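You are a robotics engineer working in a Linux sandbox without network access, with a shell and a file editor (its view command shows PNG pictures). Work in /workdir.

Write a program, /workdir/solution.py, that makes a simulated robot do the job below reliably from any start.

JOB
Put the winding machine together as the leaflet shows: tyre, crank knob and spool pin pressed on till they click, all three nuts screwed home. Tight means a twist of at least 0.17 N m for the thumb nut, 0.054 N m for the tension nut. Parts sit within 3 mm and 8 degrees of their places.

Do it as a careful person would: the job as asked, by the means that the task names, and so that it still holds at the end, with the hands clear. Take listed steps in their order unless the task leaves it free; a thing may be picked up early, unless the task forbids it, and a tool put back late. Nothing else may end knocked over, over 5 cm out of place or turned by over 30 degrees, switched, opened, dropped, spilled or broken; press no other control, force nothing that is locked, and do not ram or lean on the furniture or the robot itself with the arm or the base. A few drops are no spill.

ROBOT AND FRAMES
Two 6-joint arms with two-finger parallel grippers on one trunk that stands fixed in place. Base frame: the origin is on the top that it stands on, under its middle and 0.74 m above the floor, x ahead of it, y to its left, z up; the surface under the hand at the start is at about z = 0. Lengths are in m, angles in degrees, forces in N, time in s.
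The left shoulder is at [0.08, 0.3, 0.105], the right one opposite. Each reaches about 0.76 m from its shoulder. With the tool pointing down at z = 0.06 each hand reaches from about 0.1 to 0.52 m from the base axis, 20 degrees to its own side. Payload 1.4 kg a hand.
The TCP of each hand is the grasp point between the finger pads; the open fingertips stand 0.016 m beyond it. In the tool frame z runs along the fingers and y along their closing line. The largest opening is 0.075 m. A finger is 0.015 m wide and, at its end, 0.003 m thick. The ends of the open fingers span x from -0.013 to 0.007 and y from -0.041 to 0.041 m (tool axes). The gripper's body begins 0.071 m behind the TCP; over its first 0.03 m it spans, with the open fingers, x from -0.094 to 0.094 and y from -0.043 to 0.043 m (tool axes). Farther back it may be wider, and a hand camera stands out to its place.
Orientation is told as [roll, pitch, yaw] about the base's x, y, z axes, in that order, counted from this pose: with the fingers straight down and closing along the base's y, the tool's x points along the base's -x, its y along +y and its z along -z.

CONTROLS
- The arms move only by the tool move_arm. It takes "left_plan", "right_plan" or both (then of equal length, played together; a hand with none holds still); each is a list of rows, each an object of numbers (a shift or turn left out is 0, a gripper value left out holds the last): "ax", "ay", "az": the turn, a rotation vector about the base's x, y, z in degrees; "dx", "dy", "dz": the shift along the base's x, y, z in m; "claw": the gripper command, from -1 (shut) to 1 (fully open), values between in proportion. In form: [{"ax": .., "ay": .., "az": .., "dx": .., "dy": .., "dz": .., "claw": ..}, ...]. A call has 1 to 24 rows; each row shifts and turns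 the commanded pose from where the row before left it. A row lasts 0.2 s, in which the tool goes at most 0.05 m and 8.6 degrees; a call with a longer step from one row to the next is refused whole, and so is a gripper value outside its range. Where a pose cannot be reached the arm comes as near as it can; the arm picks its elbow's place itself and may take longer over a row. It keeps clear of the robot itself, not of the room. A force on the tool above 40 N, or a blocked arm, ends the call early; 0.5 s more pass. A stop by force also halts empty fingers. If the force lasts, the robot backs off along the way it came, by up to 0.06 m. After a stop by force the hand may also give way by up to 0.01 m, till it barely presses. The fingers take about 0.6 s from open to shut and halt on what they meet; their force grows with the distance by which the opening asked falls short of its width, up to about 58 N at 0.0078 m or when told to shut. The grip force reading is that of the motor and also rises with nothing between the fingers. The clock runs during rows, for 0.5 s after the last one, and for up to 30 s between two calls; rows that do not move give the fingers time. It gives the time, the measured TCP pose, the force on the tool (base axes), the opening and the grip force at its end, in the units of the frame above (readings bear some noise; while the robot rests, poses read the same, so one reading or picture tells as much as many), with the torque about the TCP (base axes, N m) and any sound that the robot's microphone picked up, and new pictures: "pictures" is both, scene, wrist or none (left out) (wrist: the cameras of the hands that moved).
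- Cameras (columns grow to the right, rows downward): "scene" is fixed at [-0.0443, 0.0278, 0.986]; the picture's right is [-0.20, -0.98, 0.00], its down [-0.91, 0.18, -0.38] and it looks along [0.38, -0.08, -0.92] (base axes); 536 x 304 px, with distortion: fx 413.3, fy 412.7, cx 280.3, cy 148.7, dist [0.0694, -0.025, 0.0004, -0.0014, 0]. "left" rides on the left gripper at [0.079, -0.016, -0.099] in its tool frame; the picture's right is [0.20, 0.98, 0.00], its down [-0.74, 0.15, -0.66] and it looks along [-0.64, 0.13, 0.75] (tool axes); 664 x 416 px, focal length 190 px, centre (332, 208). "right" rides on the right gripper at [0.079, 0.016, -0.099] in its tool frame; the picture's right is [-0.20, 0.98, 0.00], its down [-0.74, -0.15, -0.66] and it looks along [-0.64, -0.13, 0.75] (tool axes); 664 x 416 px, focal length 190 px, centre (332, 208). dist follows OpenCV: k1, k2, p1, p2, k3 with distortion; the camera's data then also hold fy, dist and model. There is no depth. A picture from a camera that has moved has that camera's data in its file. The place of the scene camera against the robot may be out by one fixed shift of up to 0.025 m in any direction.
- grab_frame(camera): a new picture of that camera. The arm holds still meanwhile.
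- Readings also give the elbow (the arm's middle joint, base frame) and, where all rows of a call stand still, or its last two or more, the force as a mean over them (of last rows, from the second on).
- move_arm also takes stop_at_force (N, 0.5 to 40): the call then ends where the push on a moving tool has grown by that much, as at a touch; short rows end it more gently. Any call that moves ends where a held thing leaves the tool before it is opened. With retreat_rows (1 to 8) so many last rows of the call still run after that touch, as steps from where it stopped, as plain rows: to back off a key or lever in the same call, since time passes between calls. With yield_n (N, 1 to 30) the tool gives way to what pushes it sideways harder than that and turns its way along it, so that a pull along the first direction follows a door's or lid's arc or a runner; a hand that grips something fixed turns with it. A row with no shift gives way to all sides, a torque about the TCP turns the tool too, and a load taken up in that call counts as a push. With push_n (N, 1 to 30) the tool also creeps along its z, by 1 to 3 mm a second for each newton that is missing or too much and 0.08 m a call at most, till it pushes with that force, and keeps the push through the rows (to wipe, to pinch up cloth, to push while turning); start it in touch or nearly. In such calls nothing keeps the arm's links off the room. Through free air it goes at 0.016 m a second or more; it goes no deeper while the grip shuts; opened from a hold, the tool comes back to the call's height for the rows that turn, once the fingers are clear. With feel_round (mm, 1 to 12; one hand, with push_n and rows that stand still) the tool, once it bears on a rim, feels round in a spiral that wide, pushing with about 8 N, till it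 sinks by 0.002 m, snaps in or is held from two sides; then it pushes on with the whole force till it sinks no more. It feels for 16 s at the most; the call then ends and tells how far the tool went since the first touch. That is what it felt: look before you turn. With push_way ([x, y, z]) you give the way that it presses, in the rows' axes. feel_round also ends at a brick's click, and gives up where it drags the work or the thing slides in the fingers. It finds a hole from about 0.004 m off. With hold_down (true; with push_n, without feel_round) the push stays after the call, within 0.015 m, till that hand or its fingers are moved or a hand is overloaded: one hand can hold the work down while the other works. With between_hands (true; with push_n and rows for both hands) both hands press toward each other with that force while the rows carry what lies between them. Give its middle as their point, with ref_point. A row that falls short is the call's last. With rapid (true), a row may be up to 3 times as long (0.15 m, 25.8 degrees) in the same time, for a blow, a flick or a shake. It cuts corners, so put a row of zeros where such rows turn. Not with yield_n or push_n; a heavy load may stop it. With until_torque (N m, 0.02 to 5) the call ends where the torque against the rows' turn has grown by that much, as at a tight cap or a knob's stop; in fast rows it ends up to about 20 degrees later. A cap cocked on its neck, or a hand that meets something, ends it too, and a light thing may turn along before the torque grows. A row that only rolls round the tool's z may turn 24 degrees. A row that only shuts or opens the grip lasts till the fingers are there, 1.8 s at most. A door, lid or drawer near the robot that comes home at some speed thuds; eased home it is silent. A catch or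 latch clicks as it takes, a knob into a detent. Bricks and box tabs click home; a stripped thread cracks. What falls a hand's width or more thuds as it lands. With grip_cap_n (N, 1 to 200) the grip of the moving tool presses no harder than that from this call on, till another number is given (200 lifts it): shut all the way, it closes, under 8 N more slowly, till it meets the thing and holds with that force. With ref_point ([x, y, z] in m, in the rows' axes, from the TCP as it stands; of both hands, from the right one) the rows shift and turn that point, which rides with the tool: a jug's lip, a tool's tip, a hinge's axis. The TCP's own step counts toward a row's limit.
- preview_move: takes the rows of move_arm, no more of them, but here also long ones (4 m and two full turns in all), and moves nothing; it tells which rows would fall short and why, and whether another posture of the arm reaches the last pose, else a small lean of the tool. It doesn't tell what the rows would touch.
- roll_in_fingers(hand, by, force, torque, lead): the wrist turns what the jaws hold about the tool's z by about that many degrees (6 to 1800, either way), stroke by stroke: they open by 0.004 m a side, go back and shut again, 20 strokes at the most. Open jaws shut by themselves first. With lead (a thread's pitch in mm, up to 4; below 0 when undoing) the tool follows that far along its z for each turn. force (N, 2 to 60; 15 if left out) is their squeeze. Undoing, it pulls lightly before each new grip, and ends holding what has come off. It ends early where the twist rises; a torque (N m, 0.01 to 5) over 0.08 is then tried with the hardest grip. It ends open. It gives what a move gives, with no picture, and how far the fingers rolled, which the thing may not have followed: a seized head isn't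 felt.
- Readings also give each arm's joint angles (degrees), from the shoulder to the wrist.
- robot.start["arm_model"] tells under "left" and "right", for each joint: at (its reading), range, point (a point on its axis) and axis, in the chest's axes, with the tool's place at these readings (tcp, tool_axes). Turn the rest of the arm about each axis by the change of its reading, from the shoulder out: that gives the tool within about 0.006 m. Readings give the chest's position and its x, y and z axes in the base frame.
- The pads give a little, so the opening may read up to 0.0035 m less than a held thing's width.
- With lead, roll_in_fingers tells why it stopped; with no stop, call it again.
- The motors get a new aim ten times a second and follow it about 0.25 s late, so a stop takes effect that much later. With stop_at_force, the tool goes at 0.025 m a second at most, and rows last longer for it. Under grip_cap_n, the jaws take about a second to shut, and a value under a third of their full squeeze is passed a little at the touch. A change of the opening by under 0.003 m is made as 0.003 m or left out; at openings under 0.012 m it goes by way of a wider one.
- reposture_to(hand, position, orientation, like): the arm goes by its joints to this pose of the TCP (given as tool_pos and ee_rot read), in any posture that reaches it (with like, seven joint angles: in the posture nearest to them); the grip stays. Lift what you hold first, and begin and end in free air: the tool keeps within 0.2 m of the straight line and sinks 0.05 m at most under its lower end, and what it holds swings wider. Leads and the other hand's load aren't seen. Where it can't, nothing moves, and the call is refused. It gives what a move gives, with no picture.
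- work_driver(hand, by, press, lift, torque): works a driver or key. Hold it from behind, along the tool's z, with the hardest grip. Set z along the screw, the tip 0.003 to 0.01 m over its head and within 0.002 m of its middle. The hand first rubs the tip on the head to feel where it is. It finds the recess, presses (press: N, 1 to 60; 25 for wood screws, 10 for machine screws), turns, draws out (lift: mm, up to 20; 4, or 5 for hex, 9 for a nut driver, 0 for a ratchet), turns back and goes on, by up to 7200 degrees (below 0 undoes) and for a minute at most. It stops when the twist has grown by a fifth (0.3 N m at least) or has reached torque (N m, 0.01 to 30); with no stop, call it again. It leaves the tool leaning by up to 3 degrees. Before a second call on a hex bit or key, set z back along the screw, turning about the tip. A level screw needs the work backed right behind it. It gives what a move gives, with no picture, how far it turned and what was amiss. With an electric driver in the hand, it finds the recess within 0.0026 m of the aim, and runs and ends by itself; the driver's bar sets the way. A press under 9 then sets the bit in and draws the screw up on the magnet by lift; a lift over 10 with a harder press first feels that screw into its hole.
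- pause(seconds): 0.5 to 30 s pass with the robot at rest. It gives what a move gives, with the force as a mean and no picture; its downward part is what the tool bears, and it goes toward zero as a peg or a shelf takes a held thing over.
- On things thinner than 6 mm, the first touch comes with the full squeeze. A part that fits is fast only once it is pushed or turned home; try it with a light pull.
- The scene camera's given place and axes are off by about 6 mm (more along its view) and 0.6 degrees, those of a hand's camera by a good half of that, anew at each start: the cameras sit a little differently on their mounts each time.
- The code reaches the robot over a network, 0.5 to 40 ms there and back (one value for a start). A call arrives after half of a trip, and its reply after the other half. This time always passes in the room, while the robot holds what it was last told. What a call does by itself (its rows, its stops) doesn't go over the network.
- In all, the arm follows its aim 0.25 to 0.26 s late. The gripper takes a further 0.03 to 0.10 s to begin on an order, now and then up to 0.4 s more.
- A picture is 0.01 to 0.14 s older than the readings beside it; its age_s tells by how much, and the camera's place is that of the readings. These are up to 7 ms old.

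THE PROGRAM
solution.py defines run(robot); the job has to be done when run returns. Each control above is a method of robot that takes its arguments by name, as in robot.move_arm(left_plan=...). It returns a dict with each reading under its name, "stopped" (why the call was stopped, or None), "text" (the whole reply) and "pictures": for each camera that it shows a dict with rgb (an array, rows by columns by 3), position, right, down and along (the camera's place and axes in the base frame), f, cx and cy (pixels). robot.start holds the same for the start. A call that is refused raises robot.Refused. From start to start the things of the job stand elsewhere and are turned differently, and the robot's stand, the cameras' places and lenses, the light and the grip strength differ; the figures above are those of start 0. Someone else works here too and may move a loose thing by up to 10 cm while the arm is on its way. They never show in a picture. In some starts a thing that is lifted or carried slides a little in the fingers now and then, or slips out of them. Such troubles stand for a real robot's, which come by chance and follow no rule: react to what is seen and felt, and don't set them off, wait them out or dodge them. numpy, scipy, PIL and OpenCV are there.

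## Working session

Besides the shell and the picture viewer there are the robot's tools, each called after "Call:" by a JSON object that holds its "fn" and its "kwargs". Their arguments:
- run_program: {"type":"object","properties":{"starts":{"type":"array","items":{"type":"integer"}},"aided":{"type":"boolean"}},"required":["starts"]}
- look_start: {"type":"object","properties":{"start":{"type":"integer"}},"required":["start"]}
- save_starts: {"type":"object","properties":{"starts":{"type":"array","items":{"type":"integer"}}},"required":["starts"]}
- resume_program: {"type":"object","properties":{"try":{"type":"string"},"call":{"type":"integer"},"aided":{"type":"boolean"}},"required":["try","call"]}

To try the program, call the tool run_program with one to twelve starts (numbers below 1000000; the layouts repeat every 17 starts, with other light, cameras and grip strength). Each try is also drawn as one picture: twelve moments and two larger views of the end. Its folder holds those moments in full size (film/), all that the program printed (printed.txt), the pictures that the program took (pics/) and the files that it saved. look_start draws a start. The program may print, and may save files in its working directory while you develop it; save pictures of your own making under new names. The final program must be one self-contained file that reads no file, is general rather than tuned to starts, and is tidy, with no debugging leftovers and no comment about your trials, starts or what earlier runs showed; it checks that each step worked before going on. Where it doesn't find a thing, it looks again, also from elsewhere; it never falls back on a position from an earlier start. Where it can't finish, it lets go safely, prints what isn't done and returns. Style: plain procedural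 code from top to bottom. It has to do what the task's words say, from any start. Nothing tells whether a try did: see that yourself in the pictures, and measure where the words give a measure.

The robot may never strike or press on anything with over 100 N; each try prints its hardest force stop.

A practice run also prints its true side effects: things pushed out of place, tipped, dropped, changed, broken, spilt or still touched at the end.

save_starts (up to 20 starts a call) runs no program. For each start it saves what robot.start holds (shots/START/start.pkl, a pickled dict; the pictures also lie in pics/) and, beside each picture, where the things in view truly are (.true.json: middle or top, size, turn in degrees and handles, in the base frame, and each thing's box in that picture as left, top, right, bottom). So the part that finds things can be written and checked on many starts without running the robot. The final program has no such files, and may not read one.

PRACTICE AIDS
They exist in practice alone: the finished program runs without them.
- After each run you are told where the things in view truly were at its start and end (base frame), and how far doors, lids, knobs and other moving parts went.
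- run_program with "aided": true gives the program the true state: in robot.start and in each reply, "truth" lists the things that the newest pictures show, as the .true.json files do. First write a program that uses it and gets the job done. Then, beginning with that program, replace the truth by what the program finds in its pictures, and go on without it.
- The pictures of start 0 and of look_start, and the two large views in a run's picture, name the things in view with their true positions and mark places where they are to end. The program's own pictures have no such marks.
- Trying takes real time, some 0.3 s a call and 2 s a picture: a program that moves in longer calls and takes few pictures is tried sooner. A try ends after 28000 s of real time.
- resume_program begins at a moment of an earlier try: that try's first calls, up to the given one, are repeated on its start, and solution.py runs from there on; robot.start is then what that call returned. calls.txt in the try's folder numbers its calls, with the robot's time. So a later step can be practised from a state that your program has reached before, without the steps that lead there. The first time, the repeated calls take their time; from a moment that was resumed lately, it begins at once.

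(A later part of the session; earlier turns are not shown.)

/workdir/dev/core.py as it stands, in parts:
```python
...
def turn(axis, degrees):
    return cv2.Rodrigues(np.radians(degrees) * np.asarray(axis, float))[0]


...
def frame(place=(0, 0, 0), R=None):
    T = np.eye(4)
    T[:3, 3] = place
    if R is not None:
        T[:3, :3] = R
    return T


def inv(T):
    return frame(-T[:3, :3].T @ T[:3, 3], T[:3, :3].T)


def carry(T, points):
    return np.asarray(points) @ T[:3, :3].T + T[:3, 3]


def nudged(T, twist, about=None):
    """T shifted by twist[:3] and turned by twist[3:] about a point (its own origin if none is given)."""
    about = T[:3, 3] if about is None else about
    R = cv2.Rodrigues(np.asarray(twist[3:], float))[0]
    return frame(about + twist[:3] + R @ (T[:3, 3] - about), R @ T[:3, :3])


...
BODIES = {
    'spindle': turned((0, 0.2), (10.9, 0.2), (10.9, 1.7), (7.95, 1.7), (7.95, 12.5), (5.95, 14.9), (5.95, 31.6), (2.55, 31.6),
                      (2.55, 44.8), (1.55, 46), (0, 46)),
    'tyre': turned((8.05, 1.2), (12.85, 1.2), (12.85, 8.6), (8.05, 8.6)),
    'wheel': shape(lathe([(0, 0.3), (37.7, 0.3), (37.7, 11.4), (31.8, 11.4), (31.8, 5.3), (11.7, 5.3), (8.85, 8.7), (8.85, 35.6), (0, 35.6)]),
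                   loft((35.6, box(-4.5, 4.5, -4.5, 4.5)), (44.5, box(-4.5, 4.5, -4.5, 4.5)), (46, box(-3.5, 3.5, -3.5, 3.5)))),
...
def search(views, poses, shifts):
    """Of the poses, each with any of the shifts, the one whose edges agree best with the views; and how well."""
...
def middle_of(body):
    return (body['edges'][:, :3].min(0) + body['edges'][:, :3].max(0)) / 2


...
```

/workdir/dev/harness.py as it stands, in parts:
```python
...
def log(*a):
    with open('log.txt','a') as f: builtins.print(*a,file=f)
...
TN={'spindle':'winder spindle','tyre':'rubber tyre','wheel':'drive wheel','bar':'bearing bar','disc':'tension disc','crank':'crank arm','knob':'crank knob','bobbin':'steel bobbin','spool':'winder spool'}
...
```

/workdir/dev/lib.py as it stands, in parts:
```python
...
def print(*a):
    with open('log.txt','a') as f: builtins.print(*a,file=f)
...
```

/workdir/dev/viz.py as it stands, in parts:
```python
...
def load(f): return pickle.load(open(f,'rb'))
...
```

```bash
cd /workdir; sed -n '/===== tyre/,$p' runs/023_start14/log.txt | grep -v "base found\|roll tip" | sed -n '1,45p' | cut -c1-420 ; echo; sed -n '/PICK spindle/,/NOT PICKED/p' runs/023_start1/log.txt | cut -c1-420;  grep -B6 "PICK spindle" runs/023_start1/log.txt | cut -c1-420
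```

```text
===== tyre sim 193 real 269 cpu 36 rss 244
  #149 t195.9 l  n13 d[-69.5 174.7   0.6] c60 -> p[ 82.2 109.1  82.3] F[-1 -1  2] T[0.08, 0.05, 0.01] w60.2 g0  
  shot 61 l
  #151 t200.2 l  n19 d[-4.4 -0.7 -3.6] -> p[ 78.9 107.4  77.5] F[-1 -4  2] T[-0.08, -0.04, 0.07] w60.2 g0  
  shot 62 l
LOOK tyre [(0.73, array([ 75. , 154.9,   4.4]), 0)] true [ 74. 154.   5.] t0
  #153 t203.7 l  n14 d[ -3.6  33.6 -35. ] c50 -> p[ 74.7 142.9  66.5] F[ 0 -4  5] T[1.48, 0.18, -0.02] w50.2 g0  left hand out of reach, approached as far as the arm can: row 14 (row 14: the arm would meet the robot's body; short by 0.02 m and 0.0 degrees)
  shot 63 l
PICK tyre merit 0.56 [ 0.3 -0.7  0.1] {'cost': 0.0, 'direct': 1.0, 'lean': 0.0, 'opening': 39.7, 'room': 4.5, 'rise': 0.7} yaw -90
  #155 t204.5 l  n1 d[  0.9  -2.7 -29.8] c40 -> p[ 74.9 142.8  66.6] F[ 0 -1  3] T[0.61, 0.08, 0.02] w40.3 g0  left hand out of reach, approached as far as the arm can: row 1 (row 1: the arm would meet the robot's body; short by 0.033 m and 1.0 degrees)
  #156 t205.2 l  n4 d[  0.4  -3.  -39.9] -> p[ 74.9 142.8  66.6] F[ 0 -2  3] T[0.49, 0.04, 0.06] w40.3 g0  left hand out of reach, approached as far as the arm can: row 1 (row 1: the arm would meet the robot's body; short by 0.009 m and 0.0 degrees)
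  #157 t205.9 l  n1 d[  0.2  -3.1 -43.9] -> p[ 74.9 142.8  66.6] F[ 1 -1  2] T[0.48, 0.06, 0.0] w40.3 g0  left hand out of reach, approached as far as the arm can: row 1 (row 1: the arm would meet the robot's body; short by 0.045 m and 1.0 degrees)
  #158 t206.6 l  n1 d[  0.2  -3.1 -43.9] -> p[ 74.9 142.8  66.6] F[ 0 -2  2] T[0.49, 0.03, 0.0] w40.3 g0  left hand out of reach, approached as far as the arm can: row 1 (row 1: the arm would meet the robot's body; short by 0.043 m and 1.0 degrees)
  #159 t207.3 l  n1 d[  0.2  -3.1 -43.9] -> p[ 74.9 142.8  66.6] F[ 0 -1  2] T[0.43, 0.04, 0.0] w40.3 g0  left hand out of reach, approached as far as the arm can: row 1 (row 1: the arm would meet the robot's body; short by 0.044 m and 1.0 degrees)
  miss [-1.4  1.8 43.9]
  #160 t208.0 l  n1 d[0. 0. 0.] c40 -> p[ 74.9 142.8  66.6] F[ 0 -2  3] T[0.43, 0.01, -0.01] w40.3 g0  
  #161 t208.8 l  n1 d[0.1 0.1 2.1] -> p[ 75.4 143.5  66.6] F[-2 -2  1] T[0.14, -0.03, 0.07] w40.3 g0  
  #162 t209.9 l  n3 d[ 0.7  0.7 25. ] -> p[ 76.3 143.8  89.8] F[ 0  0 -2] T[-0.06, -0.01, 0.0] w40.3 g0  
NOT PICKED tyre False
  #163 t213.0 l  n13 d[  1.5 -35.4 -10.4] c60 -> p[ 77.6 108.8  82. ] F[-1  1  3] T[0.08, 0.0, 0.04] w60.2 g0  
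  shot 64 l
  #165 t217.4 l  n19 d[ 4.5 -0.3 -5.9] -> p[ 82.1 106.4  75.3] F[ 0 -1  0] T[-0.06, -0.04, -0.04] w60.2 g0  
  shot 65 l
LOOK tyre [(0.54, array([ 75.5, 154.6,   4.1]), 0)] true [ 74. 154.   5.] t0
  #167 t220.6 l  n13 d[ -5.4  34.3 -33.6] c50 -> p[ 76.6 142.3  44.9] F[0 0 2] T[0.08, -0.01, 0.03] w49.3 g0  
  shot 66 l
PICK tyre merit 0.58 [-0.5 -0.6  0. ] {'cost': 0.0, 'direct': 1.0, 'lean': 0.0, 'opening': 39.7, 'room': 4.5, 'rise': 0.4} yaw -75
  #169 t221.4 l  n1 d[-0.7 -2.4 -8.7] c40 -> p[ 75.3 139.9  36.3] F[ 2 -4  3] T[0.28, -0.01, 0.09] w39.4 g0  
  #170 t222.1 l  n1 d[  0.2  -0.1 -10.5] -> p[ 74.3 135.2  26.8] F[ 1 -8  5] T[0.91, 0.15, 0.14] w39.4 g0  
  #171 t222.8 l  n1 d[ 0.8  4.4 -5. ] -> p[ 73.2 135.   25.2] F[-2 -7  6] T[1.3, 0.12, 0.32] w39.4 g0  
  #172 t223.6 l  n1 d[ 2.1  4.6 -3.4] -> p[ 73.2 135.   25.2] F[-1 -6  6] T[1.17, 0.12, 0.26] w39.4 g0  left hand out of reach, approached as far as the arm can: row 1 (row 1: the arm would meet the robot's body; short by 0.006 m and 1.0 degrees)
  #173 t224.3 l  n1 d[ 2.2  4.6 -3.4] -> p[ 73.2 135.   25.2] F[-1 -7  6] T[1.25, 0.11, 0.21] w39.4 g0  left hand out of reach, approached as far as the arm can: row 1 (row 1: the arm would meet the robot's body; short by 0.007 m and 1.0 degrees)
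  miss [-2.1 -4.7  3.1]
  #174 t225.0 l  n1 d[0. 0. 0.] c40 -> p[ 73.2 135.   25.2] F[ 0 -7  5] T[1.26, 0.11, 0.23] w39.4 g0  
  #175 t225.7 l  n1 d[0.1 0.1 4.2] -> p[ 73.5 135.7  25.7] F[-2 -3 -1] T[0.29, -0.22, 0.21] w39.4 g0  
  #176 t226.8 l  n3 d[ 0.7  0.8 25. ] -> p[ 74.8 143.2  48.3] F[ 0  0 -2] T[-0.04, 0.07, 0.04] w39.4 g0  
NOT PICKED tyre False
  #177 t229.9 l  n13 d[  8.7 -34.8  28.9] c60 -> p[ 85.5 108.3  80.1] F[ 1 -1  2] T[0.06, -0.02, -0.05] w60.2 g0  
  shot 67 l
  #179 t234.3 l  n19 d[-6.7  0.2 -1.2] -> p[ 79.3 106.8  77.9] F[ 1 -2  2] T[0.03, -0.01, 0.01] w60.2 g0  
  shot 68 l
LOOK tyre [(0.41, array([ 75. , 154.4,   3.7]), 0)] true [ 74. 154.   5.] t0
  #181 t237.8 l  n14 d[ -4.4  33.6 -35.9] c50 -> p[ 77.2 143.2  66.8] F[ 0 -2  4] T[1.3, 0.29, -0.05] w49.3 g0  left hand out of reach, approached as far as the arm can: row 14 (row 14: the arm would meet the robot's body; short by 0.024 m and 0.0 degrees)
  shot 69 l
PICK tyre merit 0.59 [ 0.8 -0.5  0.2] {'cost': 0.0, 'direct': 1.0, 'lean': 0.0, 'opening': 39.7, 'room': 4.5, 'rise': -0.0} yaw -90

PICK spindle merit 0.43 [-0.3 -1.   0.1] {'cost': 1.7, 'direct': 0.0, 'lean': -5.0, 'opening': 25.9, 'room': 4.5, 'rise': 1.4} yaw 15
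  #251 t317.8 l  n1 d[ -8.3   2.  -14.7] c26 -> p[142.5 258.7  77.1] F[ 1 -1  1] T[0.05, 0.05, 0.06] w25.8 g0  left hand out of reach, approached as far as the arm can: row 1 (row 1: the arm would meet the robot's body; short by 0.01 m and 2.0 degrees)
  #252 t318.7 l  n4 d[ -4.1  -0.2 -37.3] -> p[141.  258.3  64.5] F[0 0 1] T[0.07, 0.01, -0.01] w25.8 g0  left hand out of reach, approached as far as the arm can: row 2 (row 2: the arm would meet the robot's body; short by 0.006 m and 0.0 degrees)
  #253 t319.5 l  n1 d[ -2.8   0.  -28.8] -> p[140.9 258.3  64.5] F[0 0 0] T[0.05, 0.04, 0.01] w25.8 g0  left hand out of reach, approached as far as the arm can: row 1 (row 1: the arm would meet the robot's body; short by 0.028 m and 1.0 degrees)
  #254 t320.2 l  n1 d[ -2.7   0.  -28.8] -> p[140.9 258.3  64.5] F[0 0 1] T[0.05, 0.0, -0.01] w25.8 g0  left hand out of reach, approached as far as the arm can: row 1 (row 1: the arm would meet the robot's body; short by 0.029 m and 1.0 degrees)
  #255 t320.9 l  n1 d[ -2.7   0.  -28.8] -> p[140.9 258.3  64.5] F[0 1 1] T[0.04, -0.01, 0.01] w25.8 g0  left hand out of reach, approached as far as the arm can: row 1 (row 1: the arm would meet the robot's body; short by 0.03 m and 1.0 degrees)
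  miss [ 2.2 -0.5 28.8]
  #256 t321.6 l  n1 d[0. 0. 0.] c26 -> p[140.9 258.3  64.5] F[0 1 1] T[0.04, 0.02, 0.01] w25.8 g0  
  #257 t322.7 l  n3 d[ 0.4  0.5 25. ] -> p[139.  258.9  86.1] F[-2  2 -4] T[0.04, -0.1, -0.02] w25.8 g0  
NOT PICKED spindle False
  shot 109 l
  #247 t314.1 l  n19 d[-0.5  4.5 -1.9] -> p[217.5 201.7  72.8] F[0 2 0] T[-0.07, -0.03, -0.03] w60.0 g0  
  shot 110 l
LOOK spindle [(0.36, array([132.4, 260.5,  24.3]), 0), (0.35, array([132.4, 260.6,  24. ]), 0)] true [131. 259.  23.] t0
  #249 t317.1 l  n8 d[-78.   58.9   0.3] c45 -> p[146.6 257.2  82.5] F[ 0 -3  1] T[0.0, 0.02, 0.05] w45.0 g0  left hand out of reach, approached as far as the arm can: row 6 (row 6: the arm would meet the robot's body; short by 0.008 m and 2.0 degrees)
  shot 111 l
PICK spindle merit 0.43 [-0.3 -1.   0.1] {'cost': 1.7, 'direct': 0.0, 'lean': -5.0, 'opening': 25.9, 'room': 4.5, 'rise': 1.4} yaw 15
```

```bash
cd /workdir; cat > tmp/e1.py <<'EOF'
import sys; sys.path.insert(0,'/workdir/dev')
from harness import *
import core,re,glob; from core import *
def arr(t): return np.array([float(x) for x in t.split()])
for d in sorted(glob.glob('runs/%s_start*'%sys.argv[1])):
    L=open(d+'/log.txt').read().split('\n'); out=[]
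    for i,l in enumerate(L):
        m=re.match(r'TRY (.*?) \(',l)
        if not m: continue
        name=m[1]; j=i
        while not L[j].startswith('  shot'): j-=1
        n=int(L[j].split()[1]); blk='\n'.join(L[j:i]); sh=pickle.load(open(d+'/sh/%03d.pkl'%n,'rb'))
        held=arr(re.search(r'HELD.*?\[(.*?)\]',blk)[1])*1e-3; tw=arr(re.search(r'base found.*?\[(.*?)\]',blk)[1])/[1e3,1e3,1e3,57,57,57]
        base=nudged(sh['base'][-1],tw); p=carry(sh['tool'],held)+Z*middle_of(BODIES[name])[2]; est=carry(inv(base),p)
        b=sh['truth']['winding machine base'][0]; Tb=frame(np.r_[b['centre'][:2],0],turn(Z,b['yaw']))
        c=[carry(inv(Tb),np.array(t['centre'])) for t in sh['truth'].get(TN.get(name,name),[])]
        if not c or name=='crank': continue
        t=min(c,key=lambda t:np.linalg.norm(t-est)); e=sh['tool'][:3,:3].T@base[:3,:3]@(est-t)*1e3
        res=next(x for x in L[i:] if 'pushed to' in x or x is L[-1])
        out.append('  %-11s %s err(tool) %s held %s basetw %s | %s'%(name,sh['hand'][0],e,held*1e3,tw*[1e3,1e3,1e3,57,57,57],res[2:17]))
    print(d); print('\n'.join(out[:4]+out[4::4]))
EOF
python tmp/e1.py 023
```

```text
runs/023_start0
  spindle     l err(tool) [ 0.9 -0.3  0.9] held [-2.5 -0.4 34. ] basetw [ 0.6 -1.1  1.8 -0.  -0.  -0. ] | pushed to -0.6 
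  tyre        l err(tool) [-0.  -0.3  1.7] held [-0.4 -0.2 18.4] basetw [-0.4 -0.3  1.2  0.2  0.1 -0.1] | pushed to -0.0 
  wheel       r err(tool) [0.5 0.2 0.5] held [-0.1 -0.3 33.9] basetw [ 1.1  1.   0.7  0.2  0.1 -0.5] | pushed to -0.1 
  spacer      r err(tool) [0.4 1.3 0.2] held [ 1.4 -0.4 23.5] basetw [ 2.6  0.   1.2  0.7 -0.1 -0.3] | pushed to -1.2 
  spacer      r err(tool) [-0.9 -0.2  1.5] held [-1.8 -0.4 22.7] basetw [ 0.3  2.1  1.   0.6 -0.  -0. ] | pushed to -0.9 
runs/023_start1

runs/023_start13
  wheel       r err(tool) [0.3 0.6 0.6] held [-0.3  0.2 32.5] basetw [ 0.7 -1.5  0.6  0.2 -0.1 -0.1] | pushed to -0.3 
runs/023_start14
  spindle     l err(tool) [-0.2 -0.5  1. ] held [-1.1 -0.1 33.7] basetw [ 0.2 -1.   1.8 -0.3 -0.1 -0.1] | pushed to -1.3 
runs/023_start16
  spacer      r err(tool) [-0.4 -0.4  2. ] held [-1.5  0.5 28.2] basetw [4.2 0.4 4.4 0.1 0.3 0.3] | pushed to -1.4 
  spacer      r err(tool) [ 0.5 -3.6 -1. ] held [-2.6  0.5 24.8] basetw [-2.6  3.6  0.6  0.4  0.3 -0. ] | pushed to 38.8 
  spacer      r err(tool) [ 0.2 -2.5 -0.3] held [-2.7  0.4 25. ] basetw [ 0.7 -1.1  1.   0.4  0.6  0.2] | pushed to 38.9 
  spacer      r err(tool) [-0.2 -2.9 -0.9] held [-2.8  0.4 25.1] basetw [ 1.  -1.4  0.7  0.4  0.5 -0.1] | pushed to 38.6 
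  spacer      r err(tool) [ 0.1 -3.7  0.1] held [-2.9  0.3 25.3] basetw [ 1.1 -0.3  0.6  0.5  0.3 -0. ] | pushed to 38.5 
  spacer      r err(tool) [-0.4 -3.3  0.4] held [-3.3  0.2 25.7] basetw [ 0.3 -0.5  0.5  0.5  0.4 -0.2] | pushed to 38.3 
  spacer      r err(tool) [ 0.3 -3.  -0.5] held [-1.3  0.3 23.9] basetw [ 1.1 -1.5  0.5  0.3  0.4 -0.1] | pushed to 39.0 
  spacer      r err(tool) [ 0.2 -3.9  0.3] held [-1.3  0.3 23.9] basetw [-0.4 -0.4  0.5  0.5  0.3 -0. ] | pushed to 38.9 
  thumb nut   r err(tool) [ 2.9  2.2 -2. ] held [-0.3  0.2 18.6] basetw [-0.1  0.6 -0.3 -0.2  0.  -0.2] | pushed to 13.5 
runs/023_start2
  spool pin   l err(tool) [ 0.  -0.2  1.5] held [-1.3  0.3 18.6] basetw [-2.9 -9.4 -0.3 -0.1 -0.1  0. ] | pushed to -2.0 
  spool       l err(tool) [-0.1 -1.3 -0. ] held [ 0.2  0.2 15.6] basetw [-0.8 -0.5 -1.  -0.5  0.2  0. ] | pushed to 1.1 (
  disc        l err(tool) [-1.5  0.   2.3] held [-0.4  0.4 13.9] basetw [-0.1 -0.   0.1  0.  -0.1 -0.2] | pushed to -2.8 
  disc        l err(tool) [-0.8 -0.4  0.9] held [-0.4  0.1 15.2] basetw [-0.7  0.3 -0.4  0.1  0.1 -0.1] | pushed to -0.3 
  tension nut l err(tool) [ 0.2 -0.2  0.7] held [-0.9  0.1 18.6] basetw [-0.2  0.2  0.   0.3 -0.1 -0. ] | pushed to 5.6 (
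runs/023_start3
  spacer      r err(tool) [ 0.2 -0.3  1.3] held [-0.4 -0.2 24. ] basetw [-1.5  2.   1.   0.2  0.2 -0.1] | pushed to -1.6 
  spacer      r err(tool) [ 0.  -0.2  0.5] held [-0.2 -0.2 24.2] basetw [ 0.3  0.3  1.   0.1 -0.2 -0.1] | pushed to -0.7 
  bar         r err(tool) [0.1 0.4 1.8] held [-0.1 -0.3 17.7] basetw [-2.4  1.2  0.7  0.2  0.1  0.1] | pushed to -0.8 
  thumb nut   r err(tool) [-0. -0.  1.] held [-0.8 -0.3 18.8] basetw [-2.2  0.7  0.4  0.1  0.2 -0. ] | pushed to 4.6 (
runs/023_start4
  wheel       r err(tool) [ 0.3  0.4 -0.2] held [ 0.2  0.1 32. ] basetw [-0.3  2.3  1.   0.2 -0.1  0.2] | pushed to -0.5 
  knob        l err(tool) [ 1.1 -0.8  0.3] held [-0.7 -0.5 27.8] basetw [-1.  -0.8  0.5  0.2  0.3 -0. ] | pushed to -3.1 
runs/023_start5
  spacer      r err(tool) [-0.8  0.9  2.1] held [-0.9 -0.2 24.9] basetw [ 0.1 -0.9  1.2  0.1  0.1 -0.3] | pushed to -2.6 
  spacer      r err(tool) [ 0.5 -0.3  1.9] held [-1.2 -0.2 24.1] basetw [ 1.1 -0.8  1.5  0.1 -0.2 -0.1] | pushed to -2.8 
  bar         r err(tool) [ 0.9 -0.4  1.4] held [ 0.4 -0.1 16.2] basetw [-0.5  1.1  2.1  0.4  0.  -0.1] | pushed to -1.2 
  thumb nut   r err(tool) [-0.9  1.   2. ] held [-0.4 -0.3 21.8] basetw [ 0.7 -0.7  1.   0.4  0.2 -0.1] | pushed to 4.8 (
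runs/023_start7
  wheel       r err(tool) [ 0.3  1.1 -0.1] held [-0.4  0.3 32.1] basetw [ 0.6  1.2  1.3  0.2 -0.   0. ] | pushed to 0.5 (
  knob        l err(tool) [ 0.5 -0.   1.9] held [ 0.4 -0.3 29.1] basetw [-0.1  0.2  2.4  0.1  0.1 -0.1] | pushed to -5.4 
runs/023_start8
  spool       l err(tool) [0.3 0.2 1.4] held [ 1.8 -0.3 16.9] basetw [ 0.6 -0.1  1.4  0.3 -0.2  0.2] | pushed to 44.0 
  spool       l err(tool) [-0.2 -0.9  0.3] held [ 1.9 -0.3 16.9] basetw [ 0.2  0.2 -0.4 -0.4  0.4  0.1] | pushed to 1.9 (
  spindle     l err(tool) [-0.9  0.5  1.5] held [-1.  -0.1 33.6] basetw [-0.5  1.3  1.1  0.  -0.1  0. ] | pushed to -1.0 
  bobbin      l err(tool) [-2.2  0.5  2.4] held [ 1.1  0.1 16.3] basetw [-0.5  0.8  1.2 -0.  -0.1 -0. ] | pushed to -2.6 
runs/023_start9
  disc        l err(tool) [-2.2  0.3  2.8] held [ 0.3  0.  16.1] basetw [ 1.1  0.1  1.9  0.  -0.   0.1] | pushed to -3.3 
  disc        l err(tool) [-1.1  0.8  2.2] held [-0.7 -0.1 13.4] basetw [1.6 1.3 1.2 0.2 0.1 0.3] | pushed to -0.2 
  tension nut l err(tool) [-0.6  0.3  1.3] held [ 0.2 -0.3 20.3] basetw [ 0.4 -0.2  1.7  0.1  0.1  0.1] | pushed to 3.6 (
  spool       l err(tool) [0.2 0.8 1.3] held [ 0.6 -0.4 18.7] basetw [-0.6 -0.1  0.7  0.6  0.3 -0.1] | pushed to 43.9 
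  spool       l err(tool) [-0.6  1.   1.1] held [ 0.5 -0.3 18.7] basetw [-0.4  1.2  0.2  0.6  0.2  0. ] | pushed to 0.2 (
```

```bash
cd /workdir; ls; wc -l src/*.py
```

```text
dev
pics
runs
shots
solution.py
src
start0
tmp
  162 src/p1_geo.py
   78 src/p2_shapes.py
  149 src/p3_see.py
  188 src/p4_arm.py
  178 src/p5_move.py
  109 src/p6_base.py
  223 src/p7_find.py
  183 src/p8_plan.py
  351 src/p9_handle.py
  276 src/pa_job.py
 1897 total
```

```bash
cd /workdir; cat src/p1*.py src/p2*.py
```

```text
import re
from itertools import product

import cv2
import numpy as np
from scipy.optimize import linear_sum_assignment
from scipy.spatial import ConvexHull
from scipy.spatial.transform import Rotation

MM = 1e-3
X, Y, Z = np.eye(3)


def unit(v):
    return v / np.maximum(np.linalg.norm(v, axis=-1, keepdims=True), 1e-12)


def turn(axis, degrees):
    return cv2.Rodrigues(np.radians(degrees) * np.asarray(axis, float))[0]


def rotvec(R):
    return Rotation.from_matrix(R).as_rotvec()


def frame(place=(0, 0, 0), R=None):
    T = np.eye(4)
    T[:3, 3] = place
    if R is not None:
        T[:3, :3] = R
    return T


def inv(T):
    return frame(-T[:3, :3].T @ T[:3, 3], T[:3, :3].T)


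def carry(T, points):
    return np.asarray(points) @ T[:3, :3].T + T[:3, 3]


def nudged(T, twist, about=None):
    """T shifted by twist[:3] and turned by twist[3:] about a point (its own origin if none is given)."""
    about = T[:3, 3] if about is None else about
    R = cv2.Rodrigues(np.asarray(twist[3:], float))[0]
    return frame(about + twist[:3] + R @ (T[:3, 3] - about), R @ T[:3, :3])


def twist_between(A, B, about=None):
    """The twist that takes A to B."""
    about = A[:3, 3] if about is None else about
    D = B @ inv(A)
    return np.r_[carry(D, about) - about, rotvec(D[:3, :3])]


def cross(a, b):
    return a[..., [1, 2, 0]] * b[..., [2, 0, 1]] - a[..., [2, 0, 1]] * b[..., [1, 2, 0]]


def lathe(profile, at=(0, 0), step=1.5):
    """A turned solid; the profile (radius, height in mm) runs from its foot outward and up."""
    rz = np.array(profile, float) * MM
    centre = np.r_[np.array(at) * MM, 0]
    along = np.roll(rz, -1, 0) - rz
    normal = unit(np.c_[along[:, 1], -along[:, 0]])
    edges, walls, rings = [], [], []
    for k, (r, z) in enumerate(rz):
        if r > 0:
            angle = np.linspace(0, 2 * np.pi, int(np.clip(2 * np.pi * r / (step * MM), 12, 90)), endpoint=False)
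            out = np.c_[np.cos(angle), np.sin(angle), 0 * angle]
            before, after = normal[k - 1], normal[k]
            convex = np.full(len(out), before[0] * after[1] - before[1] * after[0] > 0)
            edges.append(np.c_[centre + r * out + z * Z, cross(Z, out), before[0] * out + before[1] * Z,
                               after[0] * out + after[1] * Z, convex])
        count = int(along[k, 1] / (step * MM) + 0.2)
        if r > 0 and count > 0:
            walls += [np.r_[centre[:2], rz[k] + along[k] * (i + 0.5) / count, normal[k]] for i in range(count)]
    levels = np.unique(rz[:, 1])
    for low, high in zip(levels, levels[1:]):
        ends = sorted(sorted(a[0] + d[0] * (z - a[1]) / d[1] for z in (low, high))
                      for a, d in zip(rz, along) if min(a[1], a[1] + d[1]) < (low + high) / 2 < max(a[1], a[1] + d[1]))
        rings += [np.r_[centre[:2], inner[1], outer[0], low, high] for inner, outer in zip(ends[::2], ends[1::2])]
    return dict(edges=edges, walls=walls, rings=rings, hulls=[])


def loft(*sections, step=1.5):
    """A solid through convex sections (height, anticlockwise corners; in mm), from the lowest up."""
    rims = np.array([[(x, y, z) for x, y in corners] for z, corners in sections], float) * MM
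    around = np.roll(rims, -1, 1) - rims
    sides = unit(cross(around[:-1] + around[1:], np.diff(rims, axis=0)))
    faces = np.concatenate([0 * sides[:1] - Z, sides, 0 * sides[:1] + Z])
    edges = []
    for level, k in np.ndindex(rims.shape[:2]):
        lines = [(around[level, k], faces[level, k], faces[level + 1, k])]
        if level < len(sides):
            lines.append((rims[level + 1, k] - rims[level, k], sides[level, k - 1], sides[level, k]))
        for run, one, other in lines:
            count = round(np.linalg.norm(run) / (step * MM))
            edges += [np.r_[rims[level, k] + run * (i + 0.5) / count, unit(run), one, other, 1] for i in range(count)]
    hulls = [np.unique(ConvexHull(np.vstack(pair)).equations.round(7), axis=0) for pair in zip(rims, rims[1:])]
    return dict(edges=edges, walls=[], rings=[], hulls=hulls)


def box(x0, x1, y0, y1):
    return [(x0, y0), (x1, y0), (x1, y1), (x0, y1)]


def shape(*solids):
    whole = {key: [row for solid in solids for row in solid[key]] for key in ('edges', 'walls', 'rings', 'hulls')}
    for key, width in (('edges', 13), ('walls', 6), ('rings', 6)):
        whole[key] = np.vstack(whole[key] + [np.zeros((0, width))])
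    return whole


def depth_in(body, points):
    """How far inside the body each point lies; below zero, about how far outside."""
    x, y, inner, outer, low, high = body['rings'].T
    radius, z = np.hypot(points[:, :1] - x, points[:, 1:2] - y), points[:, 2:]
    depths = [np.minimum(np.minimum(np.where(inner > 0, radius - inner, 1), outer - radius), np.minimum(z - low, high - z))]
    depths += [-(points @ hull[:, :3].T + hull[:, 3]).max(1, keepdims=True) for hull in body['hulls']]
    return np.hstack(depths).max(1)


def hidden(body, points, eye, slack=0.3 * MM):
    """Which points the body hides from the eye (all in the body's frame)."""
    ray = eye - points
    result = np.zeros(len(points), bool)
    if len(body['rings']):
        x, y, inner, outer, low, high = body['rings'].T
        dx, dy, dz = ray[:, :1], ray[:, 1:2], np.where(abs(ray[:, 2:]) < 1e-9, 1e-9, ray[:, 2:])
        px, py, pz = points[:, :1] - x, points[:, 1:2] - y, points[:, 2:]
        a, b = (low - pz) / dz, (high - pz) / dz
        enter, leave = np.maximum(np.minimum(a, b), 0.004), np.minimum(np.maximum(a, b), 1)
        nearest = np.clip(-(px * dx + py * dy) / (dx * dx + dy * dy + 1e-12), enter, leave)
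        least, first, last = (np.hypot(px + t * dx, py + t * dy) for t in (nearest, enter, leave))
        result |= ((enter < leave) & (least < outer - slack) & (np.maximum(first, last) > inner + slack)).any(1)
    for hull in body['hulls']:
        rate = ray @ hull[:, :3].T
        t = -(points @ hull[:, :3].T + hull[:, 3] + slack) / np.where(abs(rate) < 1e-12, 1e-12, rate)
        result |= np.where(rate < 0, t, 0).max(1) < np.where(rate >= 0, t, 1).min(1)
    return result


def contour(body, eye):
    """The body's edges that the eye sees: points, directions, and whether they lie on an outline."""
    edges = body['edges']
    to_eye = eye - edges[:, :3]
    front_a, front_b = (np.sum(to_eye * edges[:, k:k + 3], 1) > 0 for k in (6, 9))
    outline = (front_a != front_b) & (edges[:, 12] > 0)
    keep = outline | (front_a & front_b & (np.sum(edges[:, 6:9] * edges[:, 9:12], 1) < 0.75))
    points, ways, outlines = [edges[keep, :3]], [edges[keep, 3:6]], [outline[keep]]
    x, y, r, z, nr, nz = body['walls'].T
    cosine = (r - nz * (eye[2] - z) / nr) / (np.hypot(eye[0] - x, eye[1] - y) + 1e-9)
    for side in (-1, 1):
        angle = np.arctan2(eye[1] - y, eye[0] - x) + side * np.arccos(np.clip(cosine, -1, 1))
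        seen = abs(cosine) < 1
        points.append(np.c_[x + r * np.cos(angle), y + r * np.sin(angle), z][seen])
        ways.append(np.c_[-nz * np.cos(angle), -nz * np.sin(angle), nr][seen])
        outlines.append(seen[seen])
    points, ways, outlines = np.vstack(points), np.vstack(ways), np.concatenate(outlines)
    free = ~hidden(body, points, eye)
    return points[free], ways[free], outlines[free]
POSTS = dict(first=(-71.9, -22), second=(82, -22), spindle=(-25.5, -22), wheel=(26.1, -22), tension=(-44.9, 38), stub=(55, 42))
DECK = 13
DECK_OUTLINE = box(-101.2, 101.2, -65.4, 65.4)


def post(name, radius, top):
    return lathe([(0, DECK), (radius, DECK), (radius, top - 1.5), (radius - 1, top), (0, top)], POSTS[name])


BASE = shape(loft((2.3, box(-101.3, 101.3, -65.5, 65.5)), (DECK, DECK_OUTLINE), step=3),
             post('first', 2.9, 53), post('second', 2.9, 53), post('spindle', 2.8, 29.2), post('wheel', 2.8, 29.2), post('stub', 2.8, 21.2),
             lathe([(0, DECK), (7.8, DECK), (7.8, 20.9), (3.4, 20.9), (3.4, 33.3), (2.4, 34.3), (2.4, 43.4), (1.4, 44.6), (0, 44.6)],
                   POSTS['tension']))
DECK_TOP = shape(loft((DECK - 0.1, DECK_OUTLINE), (DECK, DECK_OUTLINE), step=4))
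FINGER_SECTIONS = [(-62, -62, 8.2, 3.5, 25), (-46, -45.2, 7.6, 2.3, 19.1), (-13.2, -29, 6.2, 0.3, 6.8),
                   (2.5, -18.2, 5.6, 0.15, 4.4), (16, -6.3, 5.1, 0, 2.3)]
FINGERS = {side: shape(loft(*[(z, [(far, side * 0.57), (near, side * (0.57 + bevel)), (near, side * (0.57 + thick)),
                                   (far, side * (0.57 + thick))][::side])
                              for z, far, near, bevel, thick in FINGER_SECTIONS], step=2)) for side in (1, -1)}
PALM = shape(loft((-200, box(-62, 20, -68, 68)), (-60, box(-62, 20, -68, 68)), step=200))


def turned(*profile):
    return shape(lathe(profile))


def bore(radius, depth, at):
    """The upper rim of a round hole."""
    rim = lathe([(radius, depth), (radius, 0), (radius + 1, 0), (radius + 1, depth)], at)
    return dict(edges=rim['edges'][:1], walls=[], rings=[], hulls=[])


def square_bore(half, depth):
    """The upper rim of a square hole."""
    rims = np.array(loft((depth - 1, box(-half, half, -half, half)), (depth, box(-half, half, -half, half)))['edges'])
    rim = rims[rims[:, 2] > (depth - 0.1) * MM]
    rim[:, 6:9] *= -1
    return dict(edges=[rim], walls=[], rings=[], hulls=[])


def nut(radius, collar, hole):
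    return turned((hole, 0), (collar, 0), (collar, 4.6), (radius, 4.6), (radius, 13.9), (hole, 13.9))


CRANK_HALF = [(-9.8, -5.3), (-8.5, -8.3), (-5.5, -9.6), (31.3, -7.2), (34.4, -5.9), (35.7, -2.9)]
CRANK_OUTLINE = CRANK_HALF + [(x, -y) for x, y in CRANK_HALF[::-1]]
CRANK_THROW = 27.9
BAR_HOLES = dict(first=(-76.9, 3.2), spindle=(-30.6, 6.35), wheel=(21, 9.35), second=(76.9, 3.2))
BODIES = {
    'spindle': turned((0, 0.2), (10.9, 0.2), (10.9, 1.7), (7.95, 1.7), (7.95, 12.5), (5.95, 14.9), (5.95, 31.6), (2.55, 31.6),
                      (2.55, 44.8), (1.55, 46), (0, 46)),
    'tyre': turned((8.05, 1.2), (12.85, 1.2), (12.85, 8.6), (8.05, 8.6)),
    'wheel': shape(lathe([(0, 0.3), (37.7, 0.3), (37.7, 11.4), (31.8, 11.4), (31.8, 5.3), (11.7, 5.3), (8.85, 8.7), (8.85, 35.6), (0, 35.6)]),
                   loft((35.6, box(-4.5, 4.5, -4.5, 4.5)), (44.5, box(-4.5, 4.5, -4.5, 4.5)), (46, box(-3.5, 3.5, -3.5, 3.5)))),
    'spacer': turned((3.2, 0.5), (7.65, 0.5), (7.65, 19.5), (3.2, 19.5)),
    'bar': shape(loft((0.25, box(-90.9, 90.9, -15, 15)), (7.8, box(-90.9, 90.9, -15, 15)), step=2.5),
                 *[bore(radius, 7.8, (x, 0)) for x, radius in BAR_HOLES.values()]),
    'thumb nut': nut(11.9, 8.4, 2.9),
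    'disc': turned((4.5, 0), (10.7, 0), (13, 3), (10.7, 6), (4.5, 6), (3.6, 5), (3.6, 1)),
    'tension nut': nut(10.6, 7.3, 2.5),
    'crank': shape(loft((0.2, CRANK_OUTLINE), (8.9, CRANK_OUTLINE)), square_bore(4.55, 8.9),
                   lathe([(0, 8.9), (3, 8.9), (3, 17.8), (2, 19), (0, 19)], (CRANK_THROW, 0))),
    'knob': turned((3.9, 0.4), (6.5, 0.4), (6.8, 5.6), (8.35, 14), (8.2, 23), (5.7, 27.4), (0, 27.4), (0, 10), (3.9, 10)),
    'spool pin': turned((3.6, 0.2), (9.9, 0.2), (9.9, 11.7), (2.95, 11.7), (2.95, 54), (1.45, 57), (0, 57), (0, 9), (3.6, 9)),
    'bobbin': turned((3.1, 0.3), (10, 0.3), (10, 1), (4.35, 1), (4.35, 11), (10, 11), (10, 11.7), (3.1, 11.7)),
    'spool': turned((4, 0.7), (13.9, 0.7), (13.9, 3.2), (13.1, 3.2), (13.1, 39.9), (13.9, 39.9), (13.9, 42.4), (4, 42.4)),
}
TRAY_FLOOR, TRAY_RIM = 6, 13
TRAYS = [shape(loft((0, box(-120, 120, -half, half)), (TRAY_FLOOR, box(-120, 120, -half, half)), step=400),
               *[loft((0, side), (TRAY_RIM, side), step=4)
                 for side in (box(-120, -115, -half, half), box(115, 120, -half, half),
                              box(-120, 120, -half, 5 - half), box(-120, 120, half - 5, half))]) for half in (100, 115)]
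DARK, METAL = ((-0.9, 0.06, 0.06), (0.35, 0.13, 0.14)), ((0, 0.05, 0.06), (1.2, 0.12, 0.14))
WHITE = (0.28, 0.04, 0.08), (0.3, 0.1, 0.11)
COLOURS = {'spindle': METAL, 'tyre': DARK, 'wheel': ((-0.5, 0.85, 0.06), (0.5, 0.3, 0.2)), 'spacer': DARK, 'bar': WHITE,
           'thumb nut': ((-0.15, 0.22, 0.95), (0.7, 0.18, 0.4)), 'disc': METAL, 'tension nut': DARK, 'crank': DARK,
           'knob': ((0.12, 0.19, 0.31), (0.35, 0.12, 0.12)), 'spool pin': WHITE, 'bobbin': METAL,
           'spool': ((0, 0.45, 0.25), (0.7, 0.4, 0.3))}
```

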